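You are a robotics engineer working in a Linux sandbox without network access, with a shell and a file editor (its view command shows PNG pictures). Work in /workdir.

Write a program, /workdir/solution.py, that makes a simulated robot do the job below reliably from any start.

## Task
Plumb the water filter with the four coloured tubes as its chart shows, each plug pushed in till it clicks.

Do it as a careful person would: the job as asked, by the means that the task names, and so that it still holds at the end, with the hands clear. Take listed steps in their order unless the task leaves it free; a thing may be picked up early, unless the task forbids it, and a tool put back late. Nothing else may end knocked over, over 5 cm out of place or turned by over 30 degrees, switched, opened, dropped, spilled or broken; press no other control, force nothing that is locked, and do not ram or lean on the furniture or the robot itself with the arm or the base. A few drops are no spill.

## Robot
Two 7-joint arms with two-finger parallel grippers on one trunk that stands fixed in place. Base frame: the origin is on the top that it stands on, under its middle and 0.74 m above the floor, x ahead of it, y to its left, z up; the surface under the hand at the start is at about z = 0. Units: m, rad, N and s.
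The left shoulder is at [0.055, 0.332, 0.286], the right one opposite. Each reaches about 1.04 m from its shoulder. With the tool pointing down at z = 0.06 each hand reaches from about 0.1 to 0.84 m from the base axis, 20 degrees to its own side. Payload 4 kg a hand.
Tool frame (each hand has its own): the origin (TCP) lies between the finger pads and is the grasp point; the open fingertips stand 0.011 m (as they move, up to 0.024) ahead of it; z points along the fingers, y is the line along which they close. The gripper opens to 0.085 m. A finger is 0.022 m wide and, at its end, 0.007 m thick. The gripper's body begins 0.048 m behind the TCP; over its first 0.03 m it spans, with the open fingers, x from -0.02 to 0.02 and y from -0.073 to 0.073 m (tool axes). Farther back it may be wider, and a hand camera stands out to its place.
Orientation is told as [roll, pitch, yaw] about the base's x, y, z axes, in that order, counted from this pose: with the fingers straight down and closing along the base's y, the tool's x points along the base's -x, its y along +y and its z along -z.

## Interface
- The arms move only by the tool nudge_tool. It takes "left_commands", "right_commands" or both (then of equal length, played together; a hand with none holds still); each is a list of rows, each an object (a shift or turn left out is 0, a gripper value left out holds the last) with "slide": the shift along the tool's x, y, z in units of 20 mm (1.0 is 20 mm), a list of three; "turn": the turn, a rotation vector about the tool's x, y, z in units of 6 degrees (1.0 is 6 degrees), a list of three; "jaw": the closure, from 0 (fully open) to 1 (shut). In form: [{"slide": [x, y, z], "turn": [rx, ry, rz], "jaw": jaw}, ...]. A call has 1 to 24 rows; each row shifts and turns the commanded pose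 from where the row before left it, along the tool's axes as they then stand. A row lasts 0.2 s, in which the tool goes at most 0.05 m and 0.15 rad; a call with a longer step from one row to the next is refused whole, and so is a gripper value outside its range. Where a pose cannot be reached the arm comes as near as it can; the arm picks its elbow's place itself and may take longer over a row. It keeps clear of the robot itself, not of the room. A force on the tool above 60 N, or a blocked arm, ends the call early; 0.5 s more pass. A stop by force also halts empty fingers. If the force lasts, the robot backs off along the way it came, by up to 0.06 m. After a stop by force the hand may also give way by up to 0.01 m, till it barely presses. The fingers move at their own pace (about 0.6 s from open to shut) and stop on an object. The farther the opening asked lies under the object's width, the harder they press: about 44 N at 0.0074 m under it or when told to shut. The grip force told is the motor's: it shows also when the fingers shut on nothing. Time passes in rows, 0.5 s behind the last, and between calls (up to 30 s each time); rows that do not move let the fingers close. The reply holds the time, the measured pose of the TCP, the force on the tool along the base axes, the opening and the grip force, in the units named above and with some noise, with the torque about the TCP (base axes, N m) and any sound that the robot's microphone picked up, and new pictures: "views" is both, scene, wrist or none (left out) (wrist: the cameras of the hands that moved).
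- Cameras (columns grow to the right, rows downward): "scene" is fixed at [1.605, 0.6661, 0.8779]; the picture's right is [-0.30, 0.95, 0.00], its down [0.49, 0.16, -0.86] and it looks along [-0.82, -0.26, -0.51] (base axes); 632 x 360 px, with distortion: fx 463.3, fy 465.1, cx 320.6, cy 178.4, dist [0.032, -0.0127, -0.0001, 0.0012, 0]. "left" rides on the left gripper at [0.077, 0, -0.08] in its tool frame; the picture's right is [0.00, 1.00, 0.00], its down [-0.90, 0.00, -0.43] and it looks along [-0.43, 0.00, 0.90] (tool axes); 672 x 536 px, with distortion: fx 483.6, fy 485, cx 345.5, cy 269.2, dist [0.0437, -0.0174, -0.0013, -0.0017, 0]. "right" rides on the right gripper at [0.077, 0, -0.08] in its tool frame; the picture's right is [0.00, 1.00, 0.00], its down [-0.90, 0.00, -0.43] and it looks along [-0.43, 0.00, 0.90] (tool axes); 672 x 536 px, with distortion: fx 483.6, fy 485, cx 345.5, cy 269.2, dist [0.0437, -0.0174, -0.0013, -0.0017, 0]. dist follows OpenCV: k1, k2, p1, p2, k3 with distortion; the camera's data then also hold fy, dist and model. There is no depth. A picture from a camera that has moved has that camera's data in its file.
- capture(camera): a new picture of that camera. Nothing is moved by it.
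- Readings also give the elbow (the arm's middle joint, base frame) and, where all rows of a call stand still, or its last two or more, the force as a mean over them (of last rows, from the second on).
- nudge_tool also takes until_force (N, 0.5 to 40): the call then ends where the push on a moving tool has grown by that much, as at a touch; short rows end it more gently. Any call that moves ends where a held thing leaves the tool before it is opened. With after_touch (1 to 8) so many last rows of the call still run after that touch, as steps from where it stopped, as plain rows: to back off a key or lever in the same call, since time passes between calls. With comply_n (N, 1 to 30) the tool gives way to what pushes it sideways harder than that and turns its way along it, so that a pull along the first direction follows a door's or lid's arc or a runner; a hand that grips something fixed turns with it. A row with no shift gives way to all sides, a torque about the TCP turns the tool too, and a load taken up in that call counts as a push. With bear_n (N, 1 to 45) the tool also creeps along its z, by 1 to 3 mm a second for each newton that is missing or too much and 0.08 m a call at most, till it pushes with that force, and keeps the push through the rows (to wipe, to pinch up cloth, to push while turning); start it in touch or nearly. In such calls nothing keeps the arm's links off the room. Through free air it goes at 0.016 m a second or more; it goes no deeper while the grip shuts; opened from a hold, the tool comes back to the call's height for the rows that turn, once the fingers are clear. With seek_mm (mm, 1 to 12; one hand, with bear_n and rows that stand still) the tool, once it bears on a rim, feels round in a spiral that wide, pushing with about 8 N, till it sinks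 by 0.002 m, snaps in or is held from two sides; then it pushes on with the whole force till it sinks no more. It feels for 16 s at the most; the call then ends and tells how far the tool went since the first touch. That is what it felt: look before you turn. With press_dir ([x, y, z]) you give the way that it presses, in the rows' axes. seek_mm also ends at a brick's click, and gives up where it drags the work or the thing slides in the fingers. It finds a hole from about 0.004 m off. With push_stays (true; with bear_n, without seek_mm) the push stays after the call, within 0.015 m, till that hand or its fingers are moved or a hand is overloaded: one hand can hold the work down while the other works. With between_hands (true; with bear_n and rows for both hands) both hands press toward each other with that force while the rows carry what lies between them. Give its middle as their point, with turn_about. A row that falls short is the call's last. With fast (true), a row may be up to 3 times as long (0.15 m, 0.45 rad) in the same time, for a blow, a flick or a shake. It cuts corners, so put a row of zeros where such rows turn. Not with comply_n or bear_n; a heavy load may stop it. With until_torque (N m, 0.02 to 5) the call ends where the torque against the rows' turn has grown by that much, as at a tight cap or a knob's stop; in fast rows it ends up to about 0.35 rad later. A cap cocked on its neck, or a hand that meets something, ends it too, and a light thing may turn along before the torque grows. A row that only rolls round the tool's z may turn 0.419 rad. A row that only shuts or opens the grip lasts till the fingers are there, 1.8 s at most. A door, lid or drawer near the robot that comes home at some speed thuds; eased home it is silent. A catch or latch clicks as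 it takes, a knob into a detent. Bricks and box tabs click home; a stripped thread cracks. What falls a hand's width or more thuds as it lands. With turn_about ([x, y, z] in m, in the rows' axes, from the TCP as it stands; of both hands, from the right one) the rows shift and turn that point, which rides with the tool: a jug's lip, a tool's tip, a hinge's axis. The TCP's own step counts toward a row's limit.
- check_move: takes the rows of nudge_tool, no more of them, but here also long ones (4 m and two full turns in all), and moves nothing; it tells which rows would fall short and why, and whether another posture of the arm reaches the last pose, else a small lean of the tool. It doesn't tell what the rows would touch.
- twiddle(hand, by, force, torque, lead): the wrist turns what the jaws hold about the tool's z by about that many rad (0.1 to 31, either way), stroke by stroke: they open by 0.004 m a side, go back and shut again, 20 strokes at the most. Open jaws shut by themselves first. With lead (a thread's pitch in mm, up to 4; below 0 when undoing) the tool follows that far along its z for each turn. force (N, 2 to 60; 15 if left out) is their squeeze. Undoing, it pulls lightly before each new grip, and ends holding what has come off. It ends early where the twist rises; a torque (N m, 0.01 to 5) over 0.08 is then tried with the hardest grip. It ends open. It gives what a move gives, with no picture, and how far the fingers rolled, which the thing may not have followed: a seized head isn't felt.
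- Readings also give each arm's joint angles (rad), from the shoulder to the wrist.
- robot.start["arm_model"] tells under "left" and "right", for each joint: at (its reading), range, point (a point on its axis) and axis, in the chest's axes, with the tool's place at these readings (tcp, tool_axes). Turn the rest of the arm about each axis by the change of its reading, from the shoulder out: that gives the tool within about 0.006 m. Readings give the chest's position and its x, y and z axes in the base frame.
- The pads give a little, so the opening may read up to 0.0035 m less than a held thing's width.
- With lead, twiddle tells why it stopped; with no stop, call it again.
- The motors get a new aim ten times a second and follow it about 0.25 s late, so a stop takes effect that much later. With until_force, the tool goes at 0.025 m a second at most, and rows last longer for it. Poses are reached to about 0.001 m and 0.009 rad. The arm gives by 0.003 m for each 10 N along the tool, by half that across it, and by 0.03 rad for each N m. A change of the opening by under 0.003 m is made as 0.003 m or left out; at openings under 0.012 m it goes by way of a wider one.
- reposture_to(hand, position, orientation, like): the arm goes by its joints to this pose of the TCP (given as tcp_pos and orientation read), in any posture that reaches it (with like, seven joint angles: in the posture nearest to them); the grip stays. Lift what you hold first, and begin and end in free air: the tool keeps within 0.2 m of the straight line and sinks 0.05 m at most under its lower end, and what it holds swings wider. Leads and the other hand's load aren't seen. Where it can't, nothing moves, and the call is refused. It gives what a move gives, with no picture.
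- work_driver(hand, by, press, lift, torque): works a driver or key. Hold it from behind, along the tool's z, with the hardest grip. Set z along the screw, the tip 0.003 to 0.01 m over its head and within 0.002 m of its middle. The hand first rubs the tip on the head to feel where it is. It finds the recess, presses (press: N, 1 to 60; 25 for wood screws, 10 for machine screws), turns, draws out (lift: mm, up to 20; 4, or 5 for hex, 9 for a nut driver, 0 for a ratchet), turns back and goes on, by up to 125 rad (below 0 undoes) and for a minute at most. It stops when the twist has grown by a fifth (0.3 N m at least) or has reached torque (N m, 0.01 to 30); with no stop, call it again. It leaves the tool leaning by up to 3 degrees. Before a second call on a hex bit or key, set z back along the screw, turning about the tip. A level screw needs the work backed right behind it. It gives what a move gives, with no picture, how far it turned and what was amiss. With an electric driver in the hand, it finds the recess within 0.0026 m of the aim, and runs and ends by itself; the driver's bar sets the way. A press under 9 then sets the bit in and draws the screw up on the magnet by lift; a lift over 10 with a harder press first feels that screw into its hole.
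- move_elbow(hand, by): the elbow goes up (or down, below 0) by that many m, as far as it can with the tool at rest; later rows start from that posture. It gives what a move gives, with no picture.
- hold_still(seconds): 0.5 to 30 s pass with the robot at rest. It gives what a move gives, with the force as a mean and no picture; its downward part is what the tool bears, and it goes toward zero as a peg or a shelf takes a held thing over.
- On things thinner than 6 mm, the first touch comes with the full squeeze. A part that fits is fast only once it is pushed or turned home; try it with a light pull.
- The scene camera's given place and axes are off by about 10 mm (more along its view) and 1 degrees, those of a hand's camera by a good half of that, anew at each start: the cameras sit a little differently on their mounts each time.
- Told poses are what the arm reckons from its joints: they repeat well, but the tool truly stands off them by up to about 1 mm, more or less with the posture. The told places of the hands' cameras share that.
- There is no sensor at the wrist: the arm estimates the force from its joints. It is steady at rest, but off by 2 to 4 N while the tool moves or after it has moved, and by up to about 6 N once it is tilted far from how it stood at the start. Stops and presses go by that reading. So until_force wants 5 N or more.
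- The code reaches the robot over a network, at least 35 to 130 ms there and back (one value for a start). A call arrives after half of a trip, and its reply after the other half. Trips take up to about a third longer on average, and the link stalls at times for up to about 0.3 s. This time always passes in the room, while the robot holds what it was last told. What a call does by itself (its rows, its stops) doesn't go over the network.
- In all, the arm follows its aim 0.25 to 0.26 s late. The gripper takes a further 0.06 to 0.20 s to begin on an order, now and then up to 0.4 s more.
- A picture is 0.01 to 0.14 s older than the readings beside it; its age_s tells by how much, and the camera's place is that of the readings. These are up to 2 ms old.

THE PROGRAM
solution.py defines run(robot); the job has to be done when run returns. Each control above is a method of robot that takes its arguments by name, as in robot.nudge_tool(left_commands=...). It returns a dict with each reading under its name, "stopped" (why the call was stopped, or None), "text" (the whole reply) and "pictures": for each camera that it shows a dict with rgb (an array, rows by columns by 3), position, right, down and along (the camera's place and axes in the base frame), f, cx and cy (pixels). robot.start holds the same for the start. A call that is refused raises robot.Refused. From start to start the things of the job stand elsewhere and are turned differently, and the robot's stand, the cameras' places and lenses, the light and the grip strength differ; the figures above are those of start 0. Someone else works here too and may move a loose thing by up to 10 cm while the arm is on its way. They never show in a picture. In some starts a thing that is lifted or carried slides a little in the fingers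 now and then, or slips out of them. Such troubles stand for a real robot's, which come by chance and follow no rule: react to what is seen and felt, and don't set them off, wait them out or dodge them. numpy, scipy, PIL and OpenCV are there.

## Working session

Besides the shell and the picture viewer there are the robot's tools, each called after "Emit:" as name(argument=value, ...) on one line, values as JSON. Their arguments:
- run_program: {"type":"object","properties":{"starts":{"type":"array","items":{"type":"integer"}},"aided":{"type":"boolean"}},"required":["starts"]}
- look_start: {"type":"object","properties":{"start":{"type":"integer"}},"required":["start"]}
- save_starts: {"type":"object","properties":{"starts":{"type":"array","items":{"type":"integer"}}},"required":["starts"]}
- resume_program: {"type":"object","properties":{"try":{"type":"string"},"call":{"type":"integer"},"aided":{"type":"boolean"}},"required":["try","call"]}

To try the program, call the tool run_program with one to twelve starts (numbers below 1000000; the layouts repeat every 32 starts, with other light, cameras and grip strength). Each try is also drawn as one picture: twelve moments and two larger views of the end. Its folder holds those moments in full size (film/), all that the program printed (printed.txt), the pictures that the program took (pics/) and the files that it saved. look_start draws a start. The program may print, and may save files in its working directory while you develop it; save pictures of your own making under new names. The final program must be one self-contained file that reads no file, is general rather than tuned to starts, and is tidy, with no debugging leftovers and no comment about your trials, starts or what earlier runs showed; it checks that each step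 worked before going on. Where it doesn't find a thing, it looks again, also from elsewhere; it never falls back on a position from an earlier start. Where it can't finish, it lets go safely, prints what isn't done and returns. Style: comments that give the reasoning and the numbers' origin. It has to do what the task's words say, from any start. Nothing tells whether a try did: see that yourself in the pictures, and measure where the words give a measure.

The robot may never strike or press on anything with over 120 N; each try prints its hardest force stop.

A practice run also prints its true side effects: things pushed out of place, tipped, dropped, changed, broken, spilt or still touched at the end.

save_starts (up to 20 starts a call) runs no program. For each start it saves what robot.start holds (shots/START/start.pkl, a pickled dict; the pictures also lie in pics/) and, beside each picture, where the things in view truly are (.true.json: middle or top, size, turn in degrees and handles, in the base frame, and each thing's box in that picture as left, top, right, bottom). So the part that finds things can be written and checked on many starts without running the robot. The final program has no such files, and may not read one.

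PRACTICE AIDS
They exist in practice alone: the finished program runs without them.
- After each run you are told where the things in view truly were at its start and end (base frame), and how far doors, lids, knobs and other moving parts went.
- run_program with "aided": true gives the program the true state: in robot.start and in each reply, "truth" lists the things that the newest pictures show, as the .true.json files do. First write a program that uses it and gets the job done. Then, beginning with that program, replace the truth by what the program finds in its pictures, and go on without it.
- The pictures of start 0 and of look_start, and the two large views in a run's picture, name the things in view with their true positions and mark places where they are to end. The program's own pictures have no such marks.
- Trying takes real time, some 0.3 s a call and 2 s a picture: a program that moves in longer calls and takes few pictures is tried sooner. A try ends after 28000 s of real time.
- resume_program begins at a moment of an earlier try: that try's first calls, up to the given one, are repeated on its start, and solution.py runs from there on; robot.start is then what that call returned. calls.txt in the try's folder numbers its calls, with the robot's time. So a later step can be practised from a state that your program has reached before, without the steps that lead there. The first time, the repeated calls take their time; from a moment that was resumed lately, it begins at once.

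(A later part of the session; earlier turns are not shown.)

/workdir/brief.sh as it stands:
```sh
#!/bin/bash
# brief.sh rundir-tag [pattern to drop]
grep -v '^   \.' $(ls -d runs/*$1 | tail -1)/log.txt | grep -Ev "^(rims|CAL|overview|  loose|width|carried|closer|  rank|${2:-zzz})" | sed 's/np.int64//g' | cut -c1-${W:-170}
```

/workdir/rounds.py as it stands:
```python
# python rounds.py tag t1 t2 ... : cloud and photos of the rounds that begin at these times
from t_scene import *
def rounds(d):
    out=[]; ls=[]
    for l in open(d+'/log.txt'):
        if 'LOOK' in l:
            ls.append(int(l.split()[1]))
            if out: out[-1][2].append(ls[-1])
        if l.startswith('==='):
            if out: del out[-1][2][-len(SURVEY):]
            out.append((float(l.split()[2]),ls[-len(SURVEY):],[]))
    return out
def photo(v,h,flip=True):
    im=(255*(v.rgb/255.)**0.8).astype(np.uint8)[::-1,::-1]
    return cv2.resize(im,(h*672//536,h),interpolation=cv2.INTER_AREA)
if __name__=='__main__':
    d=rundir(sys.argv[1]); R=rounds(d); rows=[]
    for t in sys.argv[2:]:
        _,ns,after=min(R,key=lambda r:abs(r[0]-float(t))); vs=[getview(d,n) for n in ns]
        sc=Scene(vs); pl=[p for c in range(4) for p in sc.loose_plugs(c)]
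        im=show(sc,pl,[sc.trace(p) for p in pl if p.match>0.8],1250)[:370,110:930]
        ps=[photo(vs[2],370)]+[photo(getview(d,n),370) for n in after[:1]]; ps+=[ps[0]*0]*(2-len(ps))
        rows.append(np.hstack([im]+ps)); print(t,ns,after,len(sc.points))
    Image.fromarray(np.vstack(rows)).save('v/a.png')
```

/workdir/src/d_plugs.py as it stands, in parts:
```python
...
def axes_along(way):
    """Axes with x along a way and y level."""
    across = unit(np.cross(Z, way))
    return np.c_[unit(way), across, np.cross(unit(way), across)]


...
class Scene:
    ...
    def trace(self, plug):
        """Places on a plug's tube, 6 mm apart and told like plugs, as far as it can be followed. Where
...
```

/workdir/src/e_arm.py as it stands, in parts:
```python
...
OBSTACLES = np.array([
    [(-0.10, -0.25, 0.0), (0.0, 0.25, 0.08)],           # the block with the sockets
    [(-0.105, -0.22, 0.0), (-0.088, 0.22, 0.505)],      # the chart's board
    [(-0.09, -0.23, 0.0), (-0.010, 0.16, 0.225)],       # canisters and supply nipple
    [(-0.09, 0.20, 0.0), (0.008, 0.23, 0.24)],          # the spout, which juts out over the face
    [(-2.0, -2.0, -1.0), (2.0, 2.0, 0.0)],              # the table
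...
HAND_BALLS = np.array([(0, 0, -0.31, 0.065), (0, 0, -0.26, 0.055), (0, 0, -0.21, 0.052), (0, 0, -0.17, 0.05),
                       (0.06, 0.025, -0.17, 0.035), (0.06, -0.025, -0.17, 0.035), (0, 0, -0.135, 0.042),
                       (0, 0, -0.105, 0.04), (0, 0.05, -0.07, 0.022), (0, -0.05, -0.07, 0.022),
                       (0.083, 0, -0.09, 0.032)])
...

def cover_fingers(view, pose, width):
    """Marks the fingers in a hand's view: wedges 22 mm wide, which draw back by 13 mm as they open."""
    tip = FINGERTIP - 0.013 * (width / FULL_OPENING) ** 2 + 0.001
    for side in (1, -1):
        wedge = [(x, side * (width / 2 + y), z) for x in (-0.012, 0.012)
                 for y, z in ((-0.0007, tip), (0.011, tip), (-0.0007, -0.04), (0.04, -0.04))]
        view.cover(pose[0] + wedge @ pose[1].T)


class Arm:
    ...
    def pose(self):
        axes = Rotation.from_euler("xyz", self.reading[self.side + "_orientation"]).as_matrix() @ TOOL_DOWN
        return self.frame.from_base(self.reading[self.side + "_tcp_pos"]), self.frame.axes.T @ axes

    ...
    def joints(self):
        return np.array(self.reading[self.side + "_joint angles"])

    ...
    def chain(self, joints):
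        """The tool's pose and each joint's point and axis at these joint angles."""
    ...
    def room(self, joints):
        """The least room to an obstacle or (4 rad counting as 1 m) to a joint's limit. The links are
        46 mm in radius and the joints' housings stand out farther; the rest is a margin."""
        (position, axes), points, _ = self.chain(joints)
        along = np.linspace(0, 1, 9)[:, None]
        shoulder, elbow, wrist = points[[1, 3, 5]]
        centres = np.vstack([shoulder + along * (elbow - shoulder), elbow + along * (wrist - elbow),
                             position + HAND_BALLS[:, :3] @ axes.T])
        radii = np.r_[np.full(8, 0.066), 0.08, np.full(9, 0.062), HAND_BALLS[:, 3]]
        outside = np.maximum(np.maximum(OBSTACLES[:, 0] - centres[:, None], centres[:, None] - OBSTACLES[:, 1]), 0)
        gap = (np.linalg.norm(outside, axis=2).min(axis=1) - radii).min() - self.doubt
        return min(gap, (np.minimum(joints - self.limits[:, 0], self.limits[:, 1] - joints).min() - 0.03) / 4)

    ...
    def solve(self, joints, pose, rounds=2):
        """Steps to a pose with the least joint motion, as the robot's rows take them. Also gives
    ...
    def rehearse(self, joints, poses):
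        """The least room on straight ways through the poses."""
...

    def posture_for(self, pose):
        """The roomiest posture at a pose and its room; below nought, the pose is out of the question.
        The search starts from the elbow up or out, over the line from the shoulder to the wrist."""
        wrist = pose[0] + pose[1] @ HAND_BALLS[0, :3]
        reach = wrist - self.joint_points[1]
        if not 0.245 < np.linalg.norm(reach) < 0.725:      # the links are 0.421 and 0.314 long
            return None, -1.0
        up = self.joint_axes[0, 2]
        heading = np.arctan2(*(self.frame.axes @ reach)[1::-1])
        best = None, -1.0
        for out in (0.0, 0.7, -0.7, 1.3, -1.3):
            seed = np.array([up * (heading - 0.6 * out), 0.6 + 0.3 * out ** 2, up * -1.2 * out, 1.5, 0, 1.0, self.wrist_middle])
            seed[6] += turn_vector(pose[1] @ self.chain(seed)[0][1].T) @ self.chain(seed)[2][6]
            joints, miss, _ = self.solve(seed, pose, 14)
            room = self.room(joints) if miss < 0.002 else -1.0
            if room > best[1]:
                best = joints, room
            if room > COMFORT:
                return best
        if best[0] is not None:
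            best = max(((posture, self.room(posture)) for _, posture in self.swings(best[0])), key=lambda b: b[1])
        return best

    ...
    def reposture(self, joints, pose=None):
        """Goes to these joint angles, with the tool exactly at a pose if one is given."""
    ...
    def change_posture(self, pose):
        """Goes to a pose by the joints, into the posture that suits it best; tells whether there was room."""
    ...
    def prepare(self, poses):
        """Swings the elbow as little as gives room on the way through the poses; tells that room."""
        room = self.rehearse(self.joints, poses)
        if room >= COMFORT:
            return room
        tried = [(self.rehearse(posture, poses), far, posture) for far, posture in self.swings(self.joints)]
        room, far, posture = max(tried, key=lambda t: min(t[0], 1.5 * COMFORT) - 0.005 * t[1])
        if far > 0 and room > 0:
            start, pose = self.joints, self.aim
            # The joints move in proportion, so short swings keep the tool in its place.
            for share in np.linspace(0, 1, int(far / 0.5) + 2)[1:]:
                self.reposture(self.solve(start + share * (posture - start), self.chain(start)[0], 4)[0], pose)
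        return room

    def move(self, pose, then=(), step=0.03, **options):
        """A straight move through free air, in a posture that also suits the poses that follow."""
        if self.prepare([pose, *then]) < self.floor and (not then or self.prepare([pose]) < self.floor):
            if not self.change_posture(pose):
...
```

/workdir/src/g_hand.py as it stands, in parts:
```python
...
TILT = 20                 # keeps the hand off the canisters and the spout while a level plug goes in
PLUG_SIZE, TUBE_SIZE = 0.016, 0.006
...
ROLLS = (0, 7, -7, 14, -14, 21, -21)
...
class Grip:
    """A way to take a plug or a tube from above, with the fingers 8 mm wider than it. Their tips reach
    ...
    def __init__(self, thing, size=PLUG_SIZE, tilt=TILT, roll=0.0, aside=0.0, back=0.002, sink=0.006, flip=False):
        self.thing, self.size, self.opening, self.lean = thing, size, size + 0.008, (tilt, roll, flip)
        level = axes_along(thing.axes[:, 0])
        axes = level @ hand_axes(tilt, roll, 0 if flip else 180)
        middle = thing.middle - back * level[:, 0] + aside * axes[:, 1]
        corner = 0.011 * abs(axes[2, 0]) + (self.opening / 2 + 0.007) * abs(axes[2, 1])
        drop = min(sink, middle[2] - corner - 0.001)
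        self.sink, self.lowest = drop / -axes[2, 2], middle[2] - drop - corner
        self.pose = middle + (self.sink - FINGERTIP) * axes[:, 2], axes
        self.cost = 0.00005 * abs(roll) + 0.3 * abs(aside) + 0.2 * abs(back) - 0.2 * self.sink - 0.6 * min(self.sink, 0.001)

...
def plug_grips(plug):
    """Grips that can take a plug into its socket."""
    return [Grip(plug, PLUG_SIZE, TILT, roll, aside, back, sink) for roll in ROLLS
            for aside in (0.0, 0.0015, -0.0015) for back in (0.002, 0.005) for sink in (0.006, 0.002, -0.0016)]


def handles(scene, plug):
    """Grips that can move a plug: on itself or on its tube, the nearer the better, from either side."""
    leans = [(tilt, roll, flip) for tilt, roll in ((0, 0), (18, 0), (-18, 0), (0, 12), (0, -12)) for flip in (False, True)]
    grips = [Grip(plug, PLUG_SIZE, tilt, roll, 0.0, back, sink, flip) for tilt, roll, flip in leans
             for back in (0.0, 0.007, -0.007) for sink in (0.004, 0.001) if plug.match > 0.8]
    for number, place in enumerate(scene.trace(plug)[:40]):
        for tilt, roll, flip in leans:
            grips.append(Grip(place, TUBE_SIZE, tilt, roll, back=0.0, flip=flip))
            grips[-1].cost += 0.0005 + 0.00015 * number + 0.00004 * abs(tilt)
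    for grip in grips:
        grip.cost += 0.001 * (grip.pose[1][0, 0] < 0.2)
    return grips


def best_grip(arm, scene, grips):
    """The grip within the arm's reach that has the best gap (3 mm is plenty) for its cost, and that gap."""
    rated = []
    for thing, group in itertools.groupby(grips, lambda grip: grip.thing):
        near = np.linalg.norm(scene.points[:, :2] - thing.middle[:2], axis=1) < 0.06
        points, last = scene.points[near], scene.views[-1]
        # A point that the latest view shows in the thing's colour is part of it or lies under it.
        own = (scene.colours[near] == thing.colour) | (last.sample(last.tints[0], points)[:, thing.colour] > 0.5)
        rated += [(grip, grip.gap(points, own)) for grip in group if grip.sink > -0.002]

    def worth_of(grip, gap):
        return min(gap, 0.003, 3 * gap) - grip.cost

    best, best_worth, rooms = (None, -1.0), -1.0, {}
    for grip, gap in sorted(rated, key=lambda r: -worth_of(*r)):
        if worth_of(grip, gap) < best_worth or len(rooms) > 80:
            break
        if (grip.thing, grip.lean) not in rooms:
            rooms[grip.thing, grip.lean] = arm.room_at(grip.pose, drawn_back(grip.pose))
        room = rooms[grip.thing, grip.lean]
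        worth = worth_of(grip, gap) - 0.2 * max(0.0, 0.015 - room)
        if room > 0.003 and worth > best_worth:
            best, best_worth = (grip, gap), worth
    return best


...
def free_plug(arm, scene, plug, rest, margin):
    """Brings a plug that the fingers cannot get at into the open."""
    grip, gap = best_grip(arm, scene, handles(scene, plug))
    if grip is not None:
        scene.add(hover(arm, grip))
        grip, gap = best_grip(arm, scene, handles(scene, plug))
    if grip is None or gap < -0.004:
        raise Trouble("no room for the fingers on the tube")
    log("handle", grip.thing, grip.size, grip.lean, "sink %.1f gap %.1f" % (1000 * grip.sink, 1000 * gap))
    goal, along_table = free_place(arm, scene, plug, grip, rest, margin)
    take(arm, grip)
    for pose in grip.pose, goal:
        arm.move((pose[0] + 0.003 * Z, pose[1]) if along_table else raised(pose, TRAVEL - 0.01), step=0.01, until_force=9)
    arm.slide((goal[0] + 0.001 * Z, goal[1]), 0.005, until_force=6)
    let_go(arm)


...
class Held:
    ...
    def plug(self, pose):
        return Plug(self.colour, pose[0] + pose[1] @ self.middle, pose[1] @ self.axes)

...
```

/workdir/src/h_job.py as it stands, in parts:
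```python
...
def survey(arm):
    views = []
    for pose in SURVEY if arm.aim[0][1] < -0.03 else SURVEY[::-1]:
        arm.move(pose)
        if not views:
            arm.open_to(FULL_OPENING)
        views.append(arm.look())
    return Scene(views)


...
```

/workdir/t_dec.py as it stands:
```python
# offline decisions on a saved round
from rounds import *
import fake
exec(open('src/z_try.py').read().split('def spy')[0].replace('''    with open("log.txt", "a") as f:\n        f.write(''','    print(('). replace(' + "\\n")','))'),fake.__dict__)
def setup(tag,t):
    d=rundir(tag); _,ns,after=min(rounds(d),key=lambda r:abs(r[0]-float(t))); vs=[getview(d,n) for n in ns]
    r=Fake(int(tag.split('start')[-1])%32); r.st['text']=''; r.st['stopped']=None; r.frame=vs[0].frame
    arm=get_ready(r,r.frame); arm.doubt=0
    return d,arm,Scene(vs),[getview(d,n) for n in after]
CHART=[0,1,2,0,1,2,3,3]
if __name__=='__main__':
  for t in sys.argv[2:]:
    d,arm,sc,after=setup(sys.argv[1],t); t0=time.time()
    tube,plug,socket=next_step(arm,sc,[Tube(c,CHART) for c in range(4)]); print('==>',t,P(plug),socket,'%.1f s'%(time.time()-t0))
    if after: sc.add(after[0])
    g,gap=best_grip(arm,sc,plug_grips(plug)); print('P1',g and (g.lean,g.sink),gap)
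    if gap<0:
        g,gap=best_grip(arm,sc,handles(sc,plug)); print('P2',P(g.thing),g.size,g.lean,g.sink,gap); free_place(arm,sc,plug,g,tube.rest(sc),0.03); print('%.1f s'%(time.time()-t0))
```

```bash
cd /workdir && python - <<'E'
import re
p='src/g_hand.py'; s=open(p).read()
s=s.replace('''        self.sink, self.lowest = drop / -axes[2, 2], middle[2] - drop - corner
''','''        self.sink, self.lowest = drop / -axes[2, 2], middle[2] - drop - corner
        self.bite = drop + 0.007 * abs(axes[2, 0])        # the lower end of tilted pads reaches deeper
''')
s=s.replace('''    return [Grip(plug, PLUG_SIZE, TILT, roll, aside, back, sink) for roll in ROLLS
            for aside in (0.0, 0.0015, -0.0015) for back in (0.002, 0.005) for sink in (0.006, 0.002, -0.0016)]
''','''    grips = [Grip(plug, PLUG_SIZE, TILT, roll, aside, back, sink) for roll in ROLLS
             for aside in (0.0, 0.0015, -0.0015) for back in (0.002, 0.005) for sink in (0.006, 0.002, -0.0016)]
    return [grip for grip in grips if grip.bite > 0.0004]
''')
a=s.index('def handles('); b=s.index('def best_grip(')
s=s[:a]+'''def handles(arm, scene, plug):
    """Grips that can move a plug: on itself or on its tube, the nearer the better, from either side.
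    For far ones the hand has to lean along the face, toward the shoulder."""
    def leans(thing):
        inward = np.sign(arm.joint_points[1, 1] - thing.middle[1]) * axes_along(thing.axes[:, 0])[1, :2] * (-1, 1)
        return [(sign * tilt, sign * roll, sign < 0) for sign in (1, -1)
                for tilt, roll in ((0, 0), (18, 0), (-18, 0), (0, 12), (0, -12), *np.outer((18, 26, 34, 42), inward).round())]

    grips = [Grip(plug, PLUG_SIZE, tilt, roll, 0.0, back, sink, flip) for tilt, roll, flip in leans(plug)
             for back in (0.0, 0.007, -0.007) for sink in (0.004, 0.001) if plug.match > 0.8]
    for number, place in enumerate(scene.trace(plug)[:40]):
        for tilt, roll, flip in leans(place):
            grips.append(Grip(place, TUBE_SIZE, tilt, roll, back=0.0, flip=flip))
            grips[-1].cost += 0.0005 + 0.00015 * number + 0.00004 * abs(tilt)
    for grip in grips:
        grip.cost += 0.001 * (grip.pose[1][0, 0] < 0.2)
    return [grip for grip in grips if grip.bite > -0.0012]


'''+s[b:]
s=s.replace('''for grip in group if grip.sink > -0.002]''','''for grip in group if arm.may_reach(grip.pose)]''')
s=s.replace('''or len(rooms) > 80:''','''or len(rooms) > 150:''')
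s=s.replace('handles(scene, plug))','handles(arm, scene, plug))')
s=s.replace('- 0.2 * self.sink - 0.6 * min(self.sink, 0.001)','- 0.2 * self.bite - 0.6 * min(self.bite, 0.003)')
open(p,'w').write(s)

p='src/e_arm.py'; s=open(p).read()
s=s.replace('''        outside = np.maximum(np.maximum(OBSTACLES[:, 0] - centres[:, None], centres[:, None] - OBSTACLES[:, 1]), 0)
        gap = (np.linalg.norm(outside, axis=2).min(axis=1) - radii).min() - self.doubt
        return min(gap, (np''','''        return min(free_room(centres, radii) - self.doubt, (np''')
s=s.replace('''def cover_fingers(''','''def free_room(centres, radii):
    """The least room between some balls and the obstacles."""
    outside = np.maximum(np.maximum(OBSTACLES[:, 0] - centres[:, None], centres[:, None] - OBSTACLES[:, 1]), 0)
    return (np.linalg.norm(outside, axis=2).min(axis=1) - radii).min()


def cover_fingers(''')
s=s.replace('''    def posture_for(self, pose):''','''    def may_reach(self, pose):
        """A quick test of a pose: the hand is free, and the links (0.421 and 0.314 long) span to the wrist."""
        balls = pose[0] + HAND_BALLS[:, :3] @ pose[1].T
        return 0.245 < np.linalg.norm(balls[0] - self.joint_points[1]) < 0.725 and free_room(balls, HAND_BALLS[:, 3]) > 0

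    def posture_for(self, pose):''')
s=s.replace('''        wrist = pose[0] + pose[1] @ HAND_BALLS[0, :3]
        reach = wrist - self.joint_points[1]
        if not 0.245 < np.linalg.norm(reach) < 0.725:      # the links are 0.421 and 0.314 long
            return None, -1.0
''','''        if not self.may_reach(pose):
            return None, -1.0
        reach = pose[0] + pose[1] @ HAND_BALLS[0, :3] - self.joint_points[1]
''')
s=s.replace('''            for share in np.linspace(0, 1, int(far / 0.5) + 2)[1:]:
                self.reposture(self.solve(start + share * (posture - start), self.chain(start)[0], 4)[0], pose)
        return room
''','''            try:
                for share in np.linspace(0, 1, int(far / 0.5) + 2)[1:]:
                    self.reposture(self.solve(start + share * (posture - start), self.chain(start)[0], 4)[0], pose)
            except Trouble:
                return self.rehearse(self.joints, poses)
        return room
''')
open(p,'w').write(s)

p='src/h_job.py'; s=open(p).read()
s=s.replace('''        arm.move(pose)
        if not views:''','''        # With the upper arm bent back over the shoulder, rows would wind up the first joint.
        if arm.joints[1] > 0 or not arm.change_posture(pose):
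            arm.move(pose)
        if not views:''')
open(p,'w').write(s)
E
sed -i 's/handles(sc,plug)/handles(arm,sc,plug)/' t_dec.py; python t_dec.py 019_start28 384 47; for s in 10 17 6; do ./brief.sh 019_start$s 'before|touch|down short' ; done | cut -c1-140
```

```text
  loose <g 69.5 284.0 14.0 yaw -15.0 pitch 0.0 m0.89> <g 72.5 285.1 6.8 yaw -21.0 pitch 0.9 m0.83>
  loose <g 68.0 260.0 8.0 yaw 30.0 pitch 0.0 m0.89> <g 66.3 257.2 9.5 yaw 34.6 pitch -3.8 m0.88>
  rank <g 66.3 257.2 9.5 yaw 34.6 pitch -3.8 m0.88> 2 now 0.35 later 0.00 gap -1000.0
==> 384 <g 66.3 257.2 9.5 yaw 34.6 pitch -3.8 m0.88> 2 1.2 s
P1 None -1.0
P2 <g 143.0 308.1 9.9 yaw 34.8 pitch 0.2 m0.00> 0.006 (np.float64(-24.0), np.float64(35.0), False) -0.003659531838877765 0.0043639533132095246
free place [70.0, -160.0, 0.0] 15 cost 0.225 False to [152.1, 79.06, 9.49]
1.4 s
  loose <r 119.0 48.5 8.0 yaw 30.0 pitch 0.0 m1.00> <r 119.2 48.8 9.4 yaw 33.0 pitch -1.7 m1.00>
  loose <r 83.0 111.5 5.0 yaw 37.5 pitch 0.0 m0.99> <r 82.8 109.9 7.3 yaw 37.6 pitch 0.7 m0.99>
  loose <y 101.0 -229.0 8.0 yaw 30.0 pitch 0.0 m1.00> <y 103.1 -227.9 8.0 yaw 32.7 pitch 0.4 m1.00>
  loose <y 62.0 -160.0 5.0 yaw 30.0 pitch 0.0 m0.97> <y 63.1 -159.5 7.3 yaw 33.8 pitch 0.0 m1.00>
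  loose <g 69.5 287.0 11.0 yaw -15.0 pitch 0.0 m0.91> <g 72.4 286.0 6.3 yaw -20.8 pitch 1.2 m0.84>
  loose <g 63.5 260.0 5.0 yaw 30.0 pitch 0.0 m0.89> <g 65.9 258.1 8.5 yaw 32.9 pitch -4.7 m0.91>
  loose <b 140.0 -77.5 8.0 yaw -0.0 pitch 0.0 m1.00> <b 141.0 -77.6 7.1 yaw -1.3 pitch -4.3 m1.00>
  loose <b 128.0 -11.5 8.0 yaw 7.5 pitch 0.0 m0.99> <b 127.8 -11.4 5.6 yaw 5.2 pitch -1.3 m1.00>
  rank <r 119.2 48.8 9.4 yaw 33.0 pitch -1.7 m1.00> 0 now 0.00 later 1.30 gap 3.8
  rank <y 63.1 -159.5 7.3 yaw 33.8 pitch 0.0 m1.00> 4 now 0.00 later 3.47 gap 3.9
  rank <g 65.9 258.1 8.5 yaw 32.9 pitch -4.7 m0.91> 2 now 0.00 later 1.95 gap -1000.0
  rank <b 127.8 -11.4 5.6 yaw 5.2 pitch -1.3 m1.00> 7 now 0.00 later 1.34 gap 4.1
==> 47 <r 119.2 48.8 9.4 yaw 33.0 pitch -1.7 m1.00> 0 4.2 s
P1 ((20, 7, False), np.float64(0.0028346967750970163)) 0.004028806384473074
=== t 58.0 filled set() home 
next <b 50.9 11.3 9.3 yaw 0.1 pitch -1.7 m0.99> 7
grip (20, 0, False) sink 3.4 gap 4.0
push ['heard: snap'] ahead 24.0 [15.06, -4.03, 1.1]
=== t 133.5 filled {7} home 
next <b 95.3 16.1 19.5 yaw 51.6 pitch 0.9 m0.98> 6
grip (20, 0, False) sink 6.4 gap 4.1
push ['heard: snap'] ahead 16.0 [16.19, -5.44, 2.7]
=== t 185.0 filled {6, 7} home 
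next <r 122.5 -7.4 6.9 yaw -22.3 pitch -0.2 m1.00> 0
grip (20, 0, False) sink 3.4 gap 4.0
push ['heard: snap'] ahead 16.0 [12.59, -0.71, 2.1]
=== t 233.8 filled {0, 6, 7} home 
next <r 126.2 -26.7 8.8 yaw -60.9 pitch 1.7 m1.00> 3
grip (20, 0, False) sink 3.4 gap 3.7
push ['heard: snap'] ahead 20.0 [17.89, -1.48, 1.8]
=== t 289.9 filled {0, 3, 6, 7} home 
next <g 54.2 115.0 7.0 yaw 13.4 pitch -0.8 m1.00> 2
grip (20, 14, False) sink -1.8 gap 0.8
SEEK depth 12.7 [-12.66, 0.05, -0.15] stopped in row 2 (right hand): it sank and bears again, or is held from two sides; the commanded pose 
push ['heard: snap'] ahead 12.0 [13.93, 1.91, 1.2]
=== t 339.9 filled {0, 2, 3, 6, 7} home 
next <g 79.5 83.5 8.4 yaw -43.4 pitch 0.1 m1.00> 5
grip (20, 0, False) sink 3.4 gap 3.9
push ['heard: snap'] ahead 16.0 [15.84, -4.38, 4.7]
=== t 389.0 filled {0, 2, 3, 5, 6, 7} home 
next <y 169.4 -149.6 7.5 yaw -19.5 pitch -2.6 m0.93> 4
FREE gap -1.5
handle <y 199.8 -160.4 8.0 yaw -20.5 pitch 1.5 m0.00> 0.006 (0, 0, False) sink 6.0 gap 3.6
free place [20.0, -10.0, 0.0] 45 cost 0.071 True to [190.87, -184.05, 7.99]
=== t 427.4 filled {0, 2, 3, 5, 6, 7} home 
next <y 183.8 -177.8 9.0 yaw 14.2 pitch 3.1 m1.00> 4
grip (20, 0, False) sink 3.4 gap 4.1
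push ['heard: snap'] ahead 12.0 [10.89, -1.13, 1.7]
=== t 479.8 filled {0, 2, 3, 4, 5, 6, 7} home 
next <y 164.4 -170.1 8.3 yaw 65.6 pitch 1.5 m0.99> 1
FREE gap -8.3
handle <y 194.5 -96.2 5.7 yaw 67.0 pitch 4.5 m0.00> 0.006 (0, 0, False) sink 3.9 gap 3.2
free place [-10.0, 20.0, 0.0] -45 cost 0.073 True to [110.99, -107.46, 7.99]
=== t 511.1 filled {0, 2, 3, 4, 5, 6, 7} home 
next <y 173.1 -160.0 8.9 yaw 87.2 pitch -1.5 m0.99> 1
FREE gap -4.1
handle <y 186.9 -75.7 6.2 yaw 64.9 pitch 1.4 m0.00> 0.006 (0, 0, False) sink 4.9 gap 4.2
free place [0.0, 0.0, 0.0] -45 cost 0.068 True to [117.76, -125.87, 7.99]
=== t 544.4 filled {0, 2, 3, 4, 5, 6, 7} home 
next <y 148.5 -146.9 9.9 yaw 72.3 pitch -1.5 m0.99> 1
FREE gap -2.8
handle <y 177.3 -73.2 8.7 yaw 56.3 pitch 5.8 m0.00> 0.006 (0, 0, False) sink 6.0 gap 3.1
free place [0.0, 0.0, 0.0] -30 cost 0.093 True to [115.23, -123.2, 8.0]
=== t 575.7 filled {0, 2, 3, 4, 5, 6, 7} home 
next <y 140.6 -141.2 10.1 yaw 71.8 pitch -1.0 m0.99> 1
grip (20, 0, False) sink 3.5 gap 0.0
push ['heard: snap'] ahead 12.0 [12.66, 1.34, 3.2]
=== t 616.6 filled {0, 1, 2, 3, 4, 5, 6, 7} home 
RESULT [0, 1, 2, 3, 4, 5, 6, 7]
=== t 47.1 filled set() home 
next <g 85.4 192.4 7.5 yaw -28.3 pitch -0.8 m1.00> 2
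grip (20, 7, False) sink 1.0 gap 3.8
push ['heard: snap'] ahead 21.4 [14.56, -1.43, 4.8]
=== t 101.5 filled {2} home 
next <g 169.7 154.0 10.5 yaw -81.6 pitch -5.3 m0.99> 5
FREE gap -6.2
handle <g 181.4 80.9 15.3 yaw -77.8 pitch -0.4 m0.00> 0.006 (0, 0, False) sink 6.0 gap 4.1
free place [-80.0, 10.0, 0.0] 30 cost 0.149 False to [54.86, 147.94, 10.68]
=== t 141.5 filled {2} home 
next <g 47.3 123.5 9.3 yaw -44.5 pitch -2.6 m1.00> 5
grip (20, 0, False) sink 3.5 gap 4.0
push ['heard: snap'] ahead 26.1 [17.96, -1.3, 5.0]
=== t 189.9 filled {2, 5} home 
next <b 54.0 58.9 7.4 yaw 6.8 pitch -1.8 m1.00> 7
grip (20, 7, False) sink 0.8 gap 1.9
push ['heard: snap'] ahead 31.2 [19.59, 2.02, 3.2]
=== t 243.2 filled {2, 5, 7} home 
next <b 73.7 33.7 9.1 yaw 34.2 pitch -7.5 m1.00> 6
grip (20, 7, False) sink 4.7 gap 3.5
push ['heard: snap'] ahead 25.6 [15.35, 0.76, 2.3]
=== t 290.7 filled {2, 5, 6, 7} home 
next <y 163.4 -133.1 7.5 yaw -5.6 pitch -2.1 m0.99> 4
grip (20, 0, False) sink 3.5 gap 3.9
push ['heard: snap'] ahead 26.6 [16.75, -3.21, 4.4]
=== t 347.4 filled {2, 4, 5, 6, 7} home 
next <y 138.0 -166.0 8.7 yaw 65.7 pitch 1.9 m0.99> 1
grip (20, 0, False) sink 3.5 gap 3.4
push ['heard: snap'] ahead 16.0 [15.48, -0.8, -0.6]
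=== t 389.6 filled {1, 2, 4, 5, 6, 7} home 
next <r 131.6 147.5 9.8 yaw -68.8 pitch 3.3 m0.88> 0
FREE gap -7.5
handle <r 150.7 101.5 8.3 yaw -66.5 pitch 0.9 m0.00> 0.006 (0, 0, False) sink 6.0 gap 4.2
free place [60.0, -60.0, 0.0] 15 cost 0.096 True to [179.57, 80.55, 8.01]
=== t 429.0 filled {1, 2, 4, 5, 6, 7} home 
next <r 131.6 78.1 9.1 yaw -25.9 pitch -0.7 m0.95> 0
FREE gap -10.5
handle <r 192.8 49.0 6.1 yaw -25.2 pitch 2.3 m0.00> 0.006 (0, 0, False) sink 4.7 gap 4.3
free place [40.0, -10.0, 0.0] -15 cost 0.052 True to [180.7, 82.63, 8.0]
=== t 462.9 filled {1, 2, 4, 5, 6, 7} home 
next <r 148.3 67.8 7.8 yaw -18.6 pitch -1.1 m0.96> 0
FREE gap -10.1
handle <r 190.0 54.1 8.1 yaw -17.7 pitch 2.9 m0.00> 0.006 (0, 0, False) sink 6.0 gap 4.3
free place [30.0, -10.0, 0.0] -30 cost 0.053 True to [190.46, 76.69, 8.0]
=== t 500.9 filled {1, 2, 4, 5, 6, 7} home 
next <r 156.3 62.5 8.6 yaw -14.4 pitch -1.4 m0.97> 0
FREE gap -7.4
handle <r 187.1 54.4 8.0 yaw -13.4 pitch 1.4 m0.00> 0.006 (0, 0, False) sink 6.0 gap 3.0
free place [30.0, 10.0, 0.0] -15 cost 0.054 True to [189.07, 79.84, 8.01]
=== t 532.5 filled {1, 2, 4, 5, 6, 7} home 
next <r 159.5 65.4 8.7 yaw -7.0 pitch -1.1 m0.98> 0
FREE gap -3.1
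handle <r 191.0 61.2 7.8 yaw -6.9 pitch 2.4 m0.00> 0.006 (0, 0, False) sink 6.0 gap 3.2
free place [20.0, 10.0, 0.0] -15 cost 0.033 True to [181.31, 83.11, 8.01]
=== t 566.2 filled {1, 2, 4, 5, 6, 7} home 
next <r 159.9 70.9 6.8 yaw -6.4 pitch -0.9 m0.98> 0
grip (20, 0, False) sink 2.1 gap -1.5
push ['heard: snap'] ahead 26.7 [16.12, -2.29, 3.2]
=== t 622.6 filled {0, 1, 2, 4, 5, 6, 7} home 
next <r 183.5 -34.2 7.8 yaw -75.1 pitch -0.3 m0.95> 3
FREE gap -7.9
handle <r 198.5 -93.9 6.1 yaw -77.8 pitch 1.4 m0.00> 0.006 (0, 0, False) sink 4.9 gap 3.9
free place [40.0, -70.0, 0.0] 60 cost 0.123 True to [178.81, -147.18, 8.01]
=== t 655.2 filled {0, 1, 2, 4, 5, 6, 7} home 
next <r 166.5 -100.6 17.5 yaw -51.3 pitch 0.7 m0.98> 3
grip (20, 0, False) sink 6.6 gap 2.2
push ['heard: snap'] ahead 16.0 [13.15, -1.29, 1.4]
=== t 699.3 filled {0, 1, 2, 3, 4, 5, 6, 7} home 
RESULT [0, 1, 2, 3, 4, 5, 6, 7]
=== t 46.1 filled set() home 
next <b 66.8 -26.7 9.2 yaw -7.5 pitch -1.9 m1.00> 7
grip (20, 0, False) sink 3.4 gap 4.1
push ['heard: snap'] ahead 27.1 [16.62, 1.2, 0.4]
=== t 100.0 filled {7} home 
next <b 100.7 -5.4 6.5 yaw 49.8 pitch -3.8 m1.00> 6
grip (20, 0, False) sink 3.4 gap 3.3
push ['heard: snap'] ahead 23.0 [18.67, 0.28, 3.2]
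=== t 151.7 filled {6, 7} home 
next <r 53.4 38.4 6.0 yaw 21.4 pitch -1.1 m1.00> 0
grip (20, 0, False) sink 3.4 gap 2.6
push ['heard: snap'] ahead 12.0 [10.11, -0.92, -1.6]
=== t 203.0 filled {0, 6, 7} home 
next <r 92.8 1.7 7.7 yaw -51.4 pitch -1.9 m1.00> 3
grip (20, 0, False) sink 3.4 gap 3.9
push ['heard: snap'] ahead 16.0 [16.05, -1.34, -0.6]
=== t 246.6 filled {0, 3, 6, 7} home 
next <g 169.4 -76.8 8.3 yaw 28.8 pitch -1.5 m0.95> 2
grip (20, 0, False) sink 3.5 gap 1.3
push ['heard: snap'] ahead 23.7 [16.76, -1.49, 2.8]
=== t 309.6 filled {0, 2, 3, 6, 7} home 
next <g 156.4 93.2 8.5 yaw -69.9 pitch 1.3 m1.00> 5
grip (20, 0, False) sink 3.4 gap 3.9
push ['heard: snap'] ahead 26.0 [19.94, 0.14, 3.3]
=== t 355.5 filled {0, 2, 3, 5, 6, 7} home 
next <y 55.9 -167.1 8.7 yaw 1.0 pitch 0.2 m1.00> 4
grip (20, 0, False) sink 3.4 gap 4.2
push ['heard: snap'] ahead 23.2 [17.18, 0.35, 5.5]
=== t 405.6 filled {0, 2, 3, 4, 5, 6, 7} home 
next <y 36.9 -85.3 7.3 yaw 11.0 pitch -1.7 m1.00> 1
FREE gap -8.4
handle <y 195.5 -32.5 12.9 yaw 50.1 pitch -0.3 m0.00> 0.006 (0, 0, False) sink 6.0 gap 3.0
free place [30.0, -60.0, 0.0] 15 cost 0.078 True to [86.58, -185.12, 7.99]
TROUBLE stopped in row 7 (left hand): the force on the tool changed by as much as was asked; the commanded pose now lies on the row's line, 
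=== t 445.6 filled {0, 2, 3, 4, 5, 6, 7} home 
next <y 70.0 -119.0 9.0 yaw 29.4 pitch -2.9 m0.99> 1
grip (20, 7, False) sink 0.8 gap 2.9
push ['heard: snap'] ahead 20.0 [14.42, -1.7, 1.7]
=== t 487.7 filled {0, 1, 2, 3, 4, 5, 6, 7} home 
RESULT [0, 1, 2, 3, 4, 5, 6, 7]
```

```bash
cd /workdir && python rounds.py 019_start17 389 429 462 566
```

```text
389 [256, 258, 260, 262, 264] [267, 273] 40524
429 [284, 286, 288, 290, 292] [295, 298] 42175
462 [309, 311, 313, 315, 317] [322, 327] 42068
566 [391, 393, 395, 397, 399] [403, 414] 40977
```

View /workdir/v/a.png

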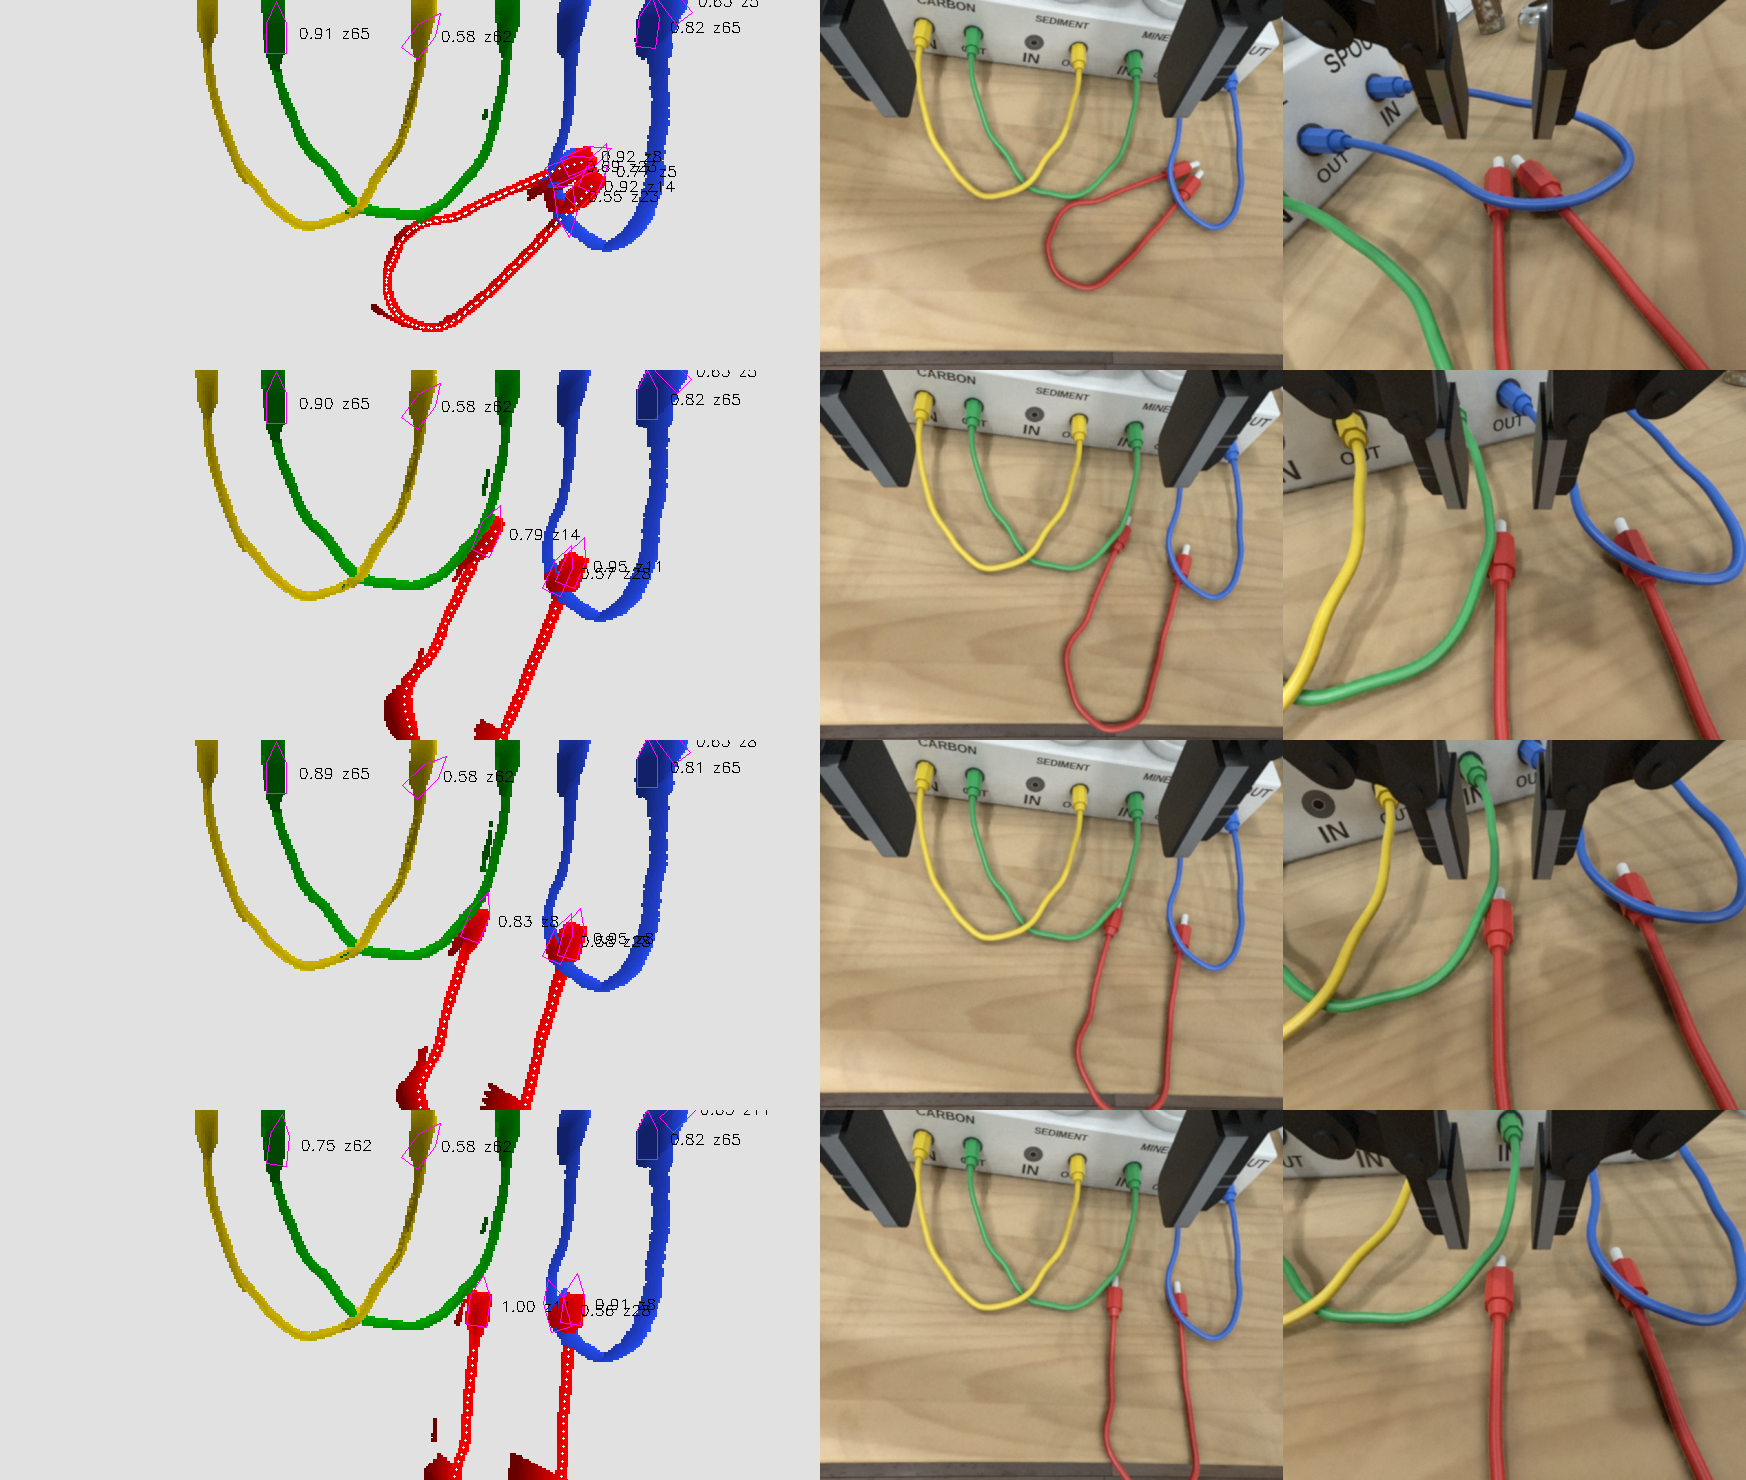

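```bash
cd /workdir && awk '/=== t 429/,/=== t 462/' runs/019_start17/log.txt | cut -c1-175 | sed 's/ q \[.*room/ room/' | head -40; ls runs/019_start17/film | head -20
```

```text
=== t 429.0 filled {1, 2, 4, 5, 6, 7} home 
  loose <r 161.0 144.5 11.0 yaw -22.5 pitch 0.0 m0.95> <r 162.3 144.8 7.9 yaw -21.9 pitch 0.7 m0.96>
  loose <r 135.5 77.0 14.0 yaw -22.5 pitch 0.0 m0.79> <r 131.6 78.1 9.1 yaw -25.9 pitch -0.7 m0.95>
  rank <r 131.6 78.1 9.1 yaw -25.9 pitch -0.7 m0.95> 0 now 2.00 later 0.00 gap -10.6
next <r 131.6 78.1 9.1 yaw -25.9 pitch -0.7 m0.95> 0
   . 293 t432 rows1 p [119.7, -209.4, 250.7] off [0.0, 0.8, 0.3] [-0.1, 0.1, 0.1] F [-0.8, 1.2, 1.7] w 0.0244 room 0.086 
   . 294 t435 rows11 p [158.8, 65.4, 91.5] off [-0.8, 0.9, -1.2] [-0.3, 0.4, 0.1] F [-0.8, 1.4, 1.4] w 0.0244 room 0.073 
   . 295 LOOK
closer <r 127.6 80.1 9.1 yaw -22.5 pitch 0.0 m0.93> <r 131.4 78.0 8.1 yaw -25.7 pitch -1.7 m0.94> <r 131.2 77.7 8.0 yaw -25.2 pitch 0.0 m0.98>
FREE gap -10.5
   . 296 t437 rows1 p [159.3, 65.0, 92.4] off [0.1, 0.1, 0.3] [0.1, -0.0, -0.2] F [-1.2, 0.4, 0.5] w 0.0143 room 0.074 
   . 297 t439 rows3 p [195.5, 46.6, 93.5] off [-0.5, -0.8, -0.5] [0.1, -0.2, -0.2] F [0.2, 1.2, 1.1] w 0.0143 room 0.064 
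   . 298 LOOK
handle <r 192.8 49.0 6.1 yaw -25.2 pitch 2.3 m0.00> 0.006 (0, 0, False) sink 4.7 gap 4.3
free place [40.0, -10.0, 0.0] -15 cost 0.052 True to [180.7, 82.63, 8.0]
   . 299 t440 rows1 p [196.4, 47.6, 93.8] off [0.4, 0.1, -0.2] [0.2, -0.1, -0.2] F [-1.0, 0.8, 0.4] w 0.0143 room 0.064 
   . 300 t443 rows14until_force p [193.8, 48.8, 25.7] off [0.3, 0.1, 0.3] [0.1, -0.0, 0.3] F [1.0, 0.4, 3.6] w 0.0143 room 0.064 
down short 0.3 [0.99, 0.42, 3.6]
   . 301 t445 rows1 p [193.8, 48.6, 25.6] off [0.3, -0.0, 0.2] [0.1, -0.1, 0.2] F [0.6, 0.6, 3.9] w 0.0053 room 0.064 
width 0.0053
   . 302 t446 rows1until_force p [193.4, 49.0, 29.4] off [-0.1, 0.4, 1.0] [0.1, -0.0, 0.3] F [-0.9, 1.6, -1.0] w 0.0053 room 0.064 
   . 303 t448 rows5until_force p [232.6, 38.0, 28.2] off [-0.7, -0.5, -0.2] [-0.0, 0.2, 0.2] F [-1.3, -0.3, 0.0] w 0.0053 room 0.0
   . 304 t450 rows1until_force p [234.0, 38.6, 25.9] off [0.6, 0.1, -0.5] [0.1, 0.3, -0.2] F [-1.0, -1.1, 0.5] w 0.0053 room 0.067 
   . 305 t451 rows1 p [234.0, 38.6, 25.8] off [0.6, 0.1, -0.6] [-0.0, 0.2, -0.3] F [-0.7, -1.1, -0.3] w 0.0339 room 0.067 
   . 306 t453 rows5 p [236.2, 36.9, 93.5] off [0.8, 0.2, -0.5] [0.1, 0.3, -0.2] F [-1.1, -0.6, -0.1] w 0.0339 room 0.066 
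   . 307 t455 rows7 p [149.5, 130.5, 229.4] off [-0.5, 0.5, -0.6] [-0.1, -0.1, -0.2] F [-0.2, -0.2, 0.9] w 0.0339 room 0.059 
   . 308 t456 rows1 p [149.4, 130.5, 229.1] off [-0.4, 0.2, -0.6] [0.1, -0.0, -0.1] F [-0.0, -0.2, 0.8] w 0.0851 room 0.059 
   . 309 LOOK
   . 310 t458 rows4 p [109.8, 19.8, 250.4] off [-0.2, -0.2, 0.4] [0.2, -0.2, -0.1] F [0.1, 0.3, 1.4] w 0.0851 room 0.074 
   . 311 LOOK
   . 312 t460 rows5 p [230.0, -50.0, 240.0] off [-0.0, 0.0, 0.0] [-0.2, -0.0, 0.3] F [0.2, 1.2, 0.4] w 0.0851 room 0.112 
   . 313 LOOK
   . 314 t461 rows3 p [170.7, -90.0, 250.3] off [0.7, -0.0, 0.3] [0.0, -0.1, 0.0] F [-1.2, -0.8, 0.6] w 0.0851 room 0.121 
   . 315 LOOK
   . 316 t463 rows5 p [119.2, -209.9, 250.5] off [-0.8, 0.1, 0.5] [0.1, 0.1, 0.1] F [-0.3, 1.8, 1.4] w 0.0851 room 0.086 
   . 317 LOOK
=== t 462.9 filled {1, 2, 4, 5, 6, 7} home 
00_0s.png
01_24s.png
02_54s.png
03_100s.png
04_129s.png
05_166s.png
06_209s.png
07_266s.png
08_337s.png
09_463s.png
10_574s.png
11_699s.png
```

```bash
cd /workdir && python rounds.py 019_start10 389 479 511 575
```

```text
389 [248, 250, 252, 259, 261] [264, 269] 40709
479 [315, 317, 319, 321, 324] [327, 330] 40758
511 [341, 343, 345, 347, 349] [352, 355] 38407
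575 [391, 393, 395, 397, 399] [402, 409] 38680
```

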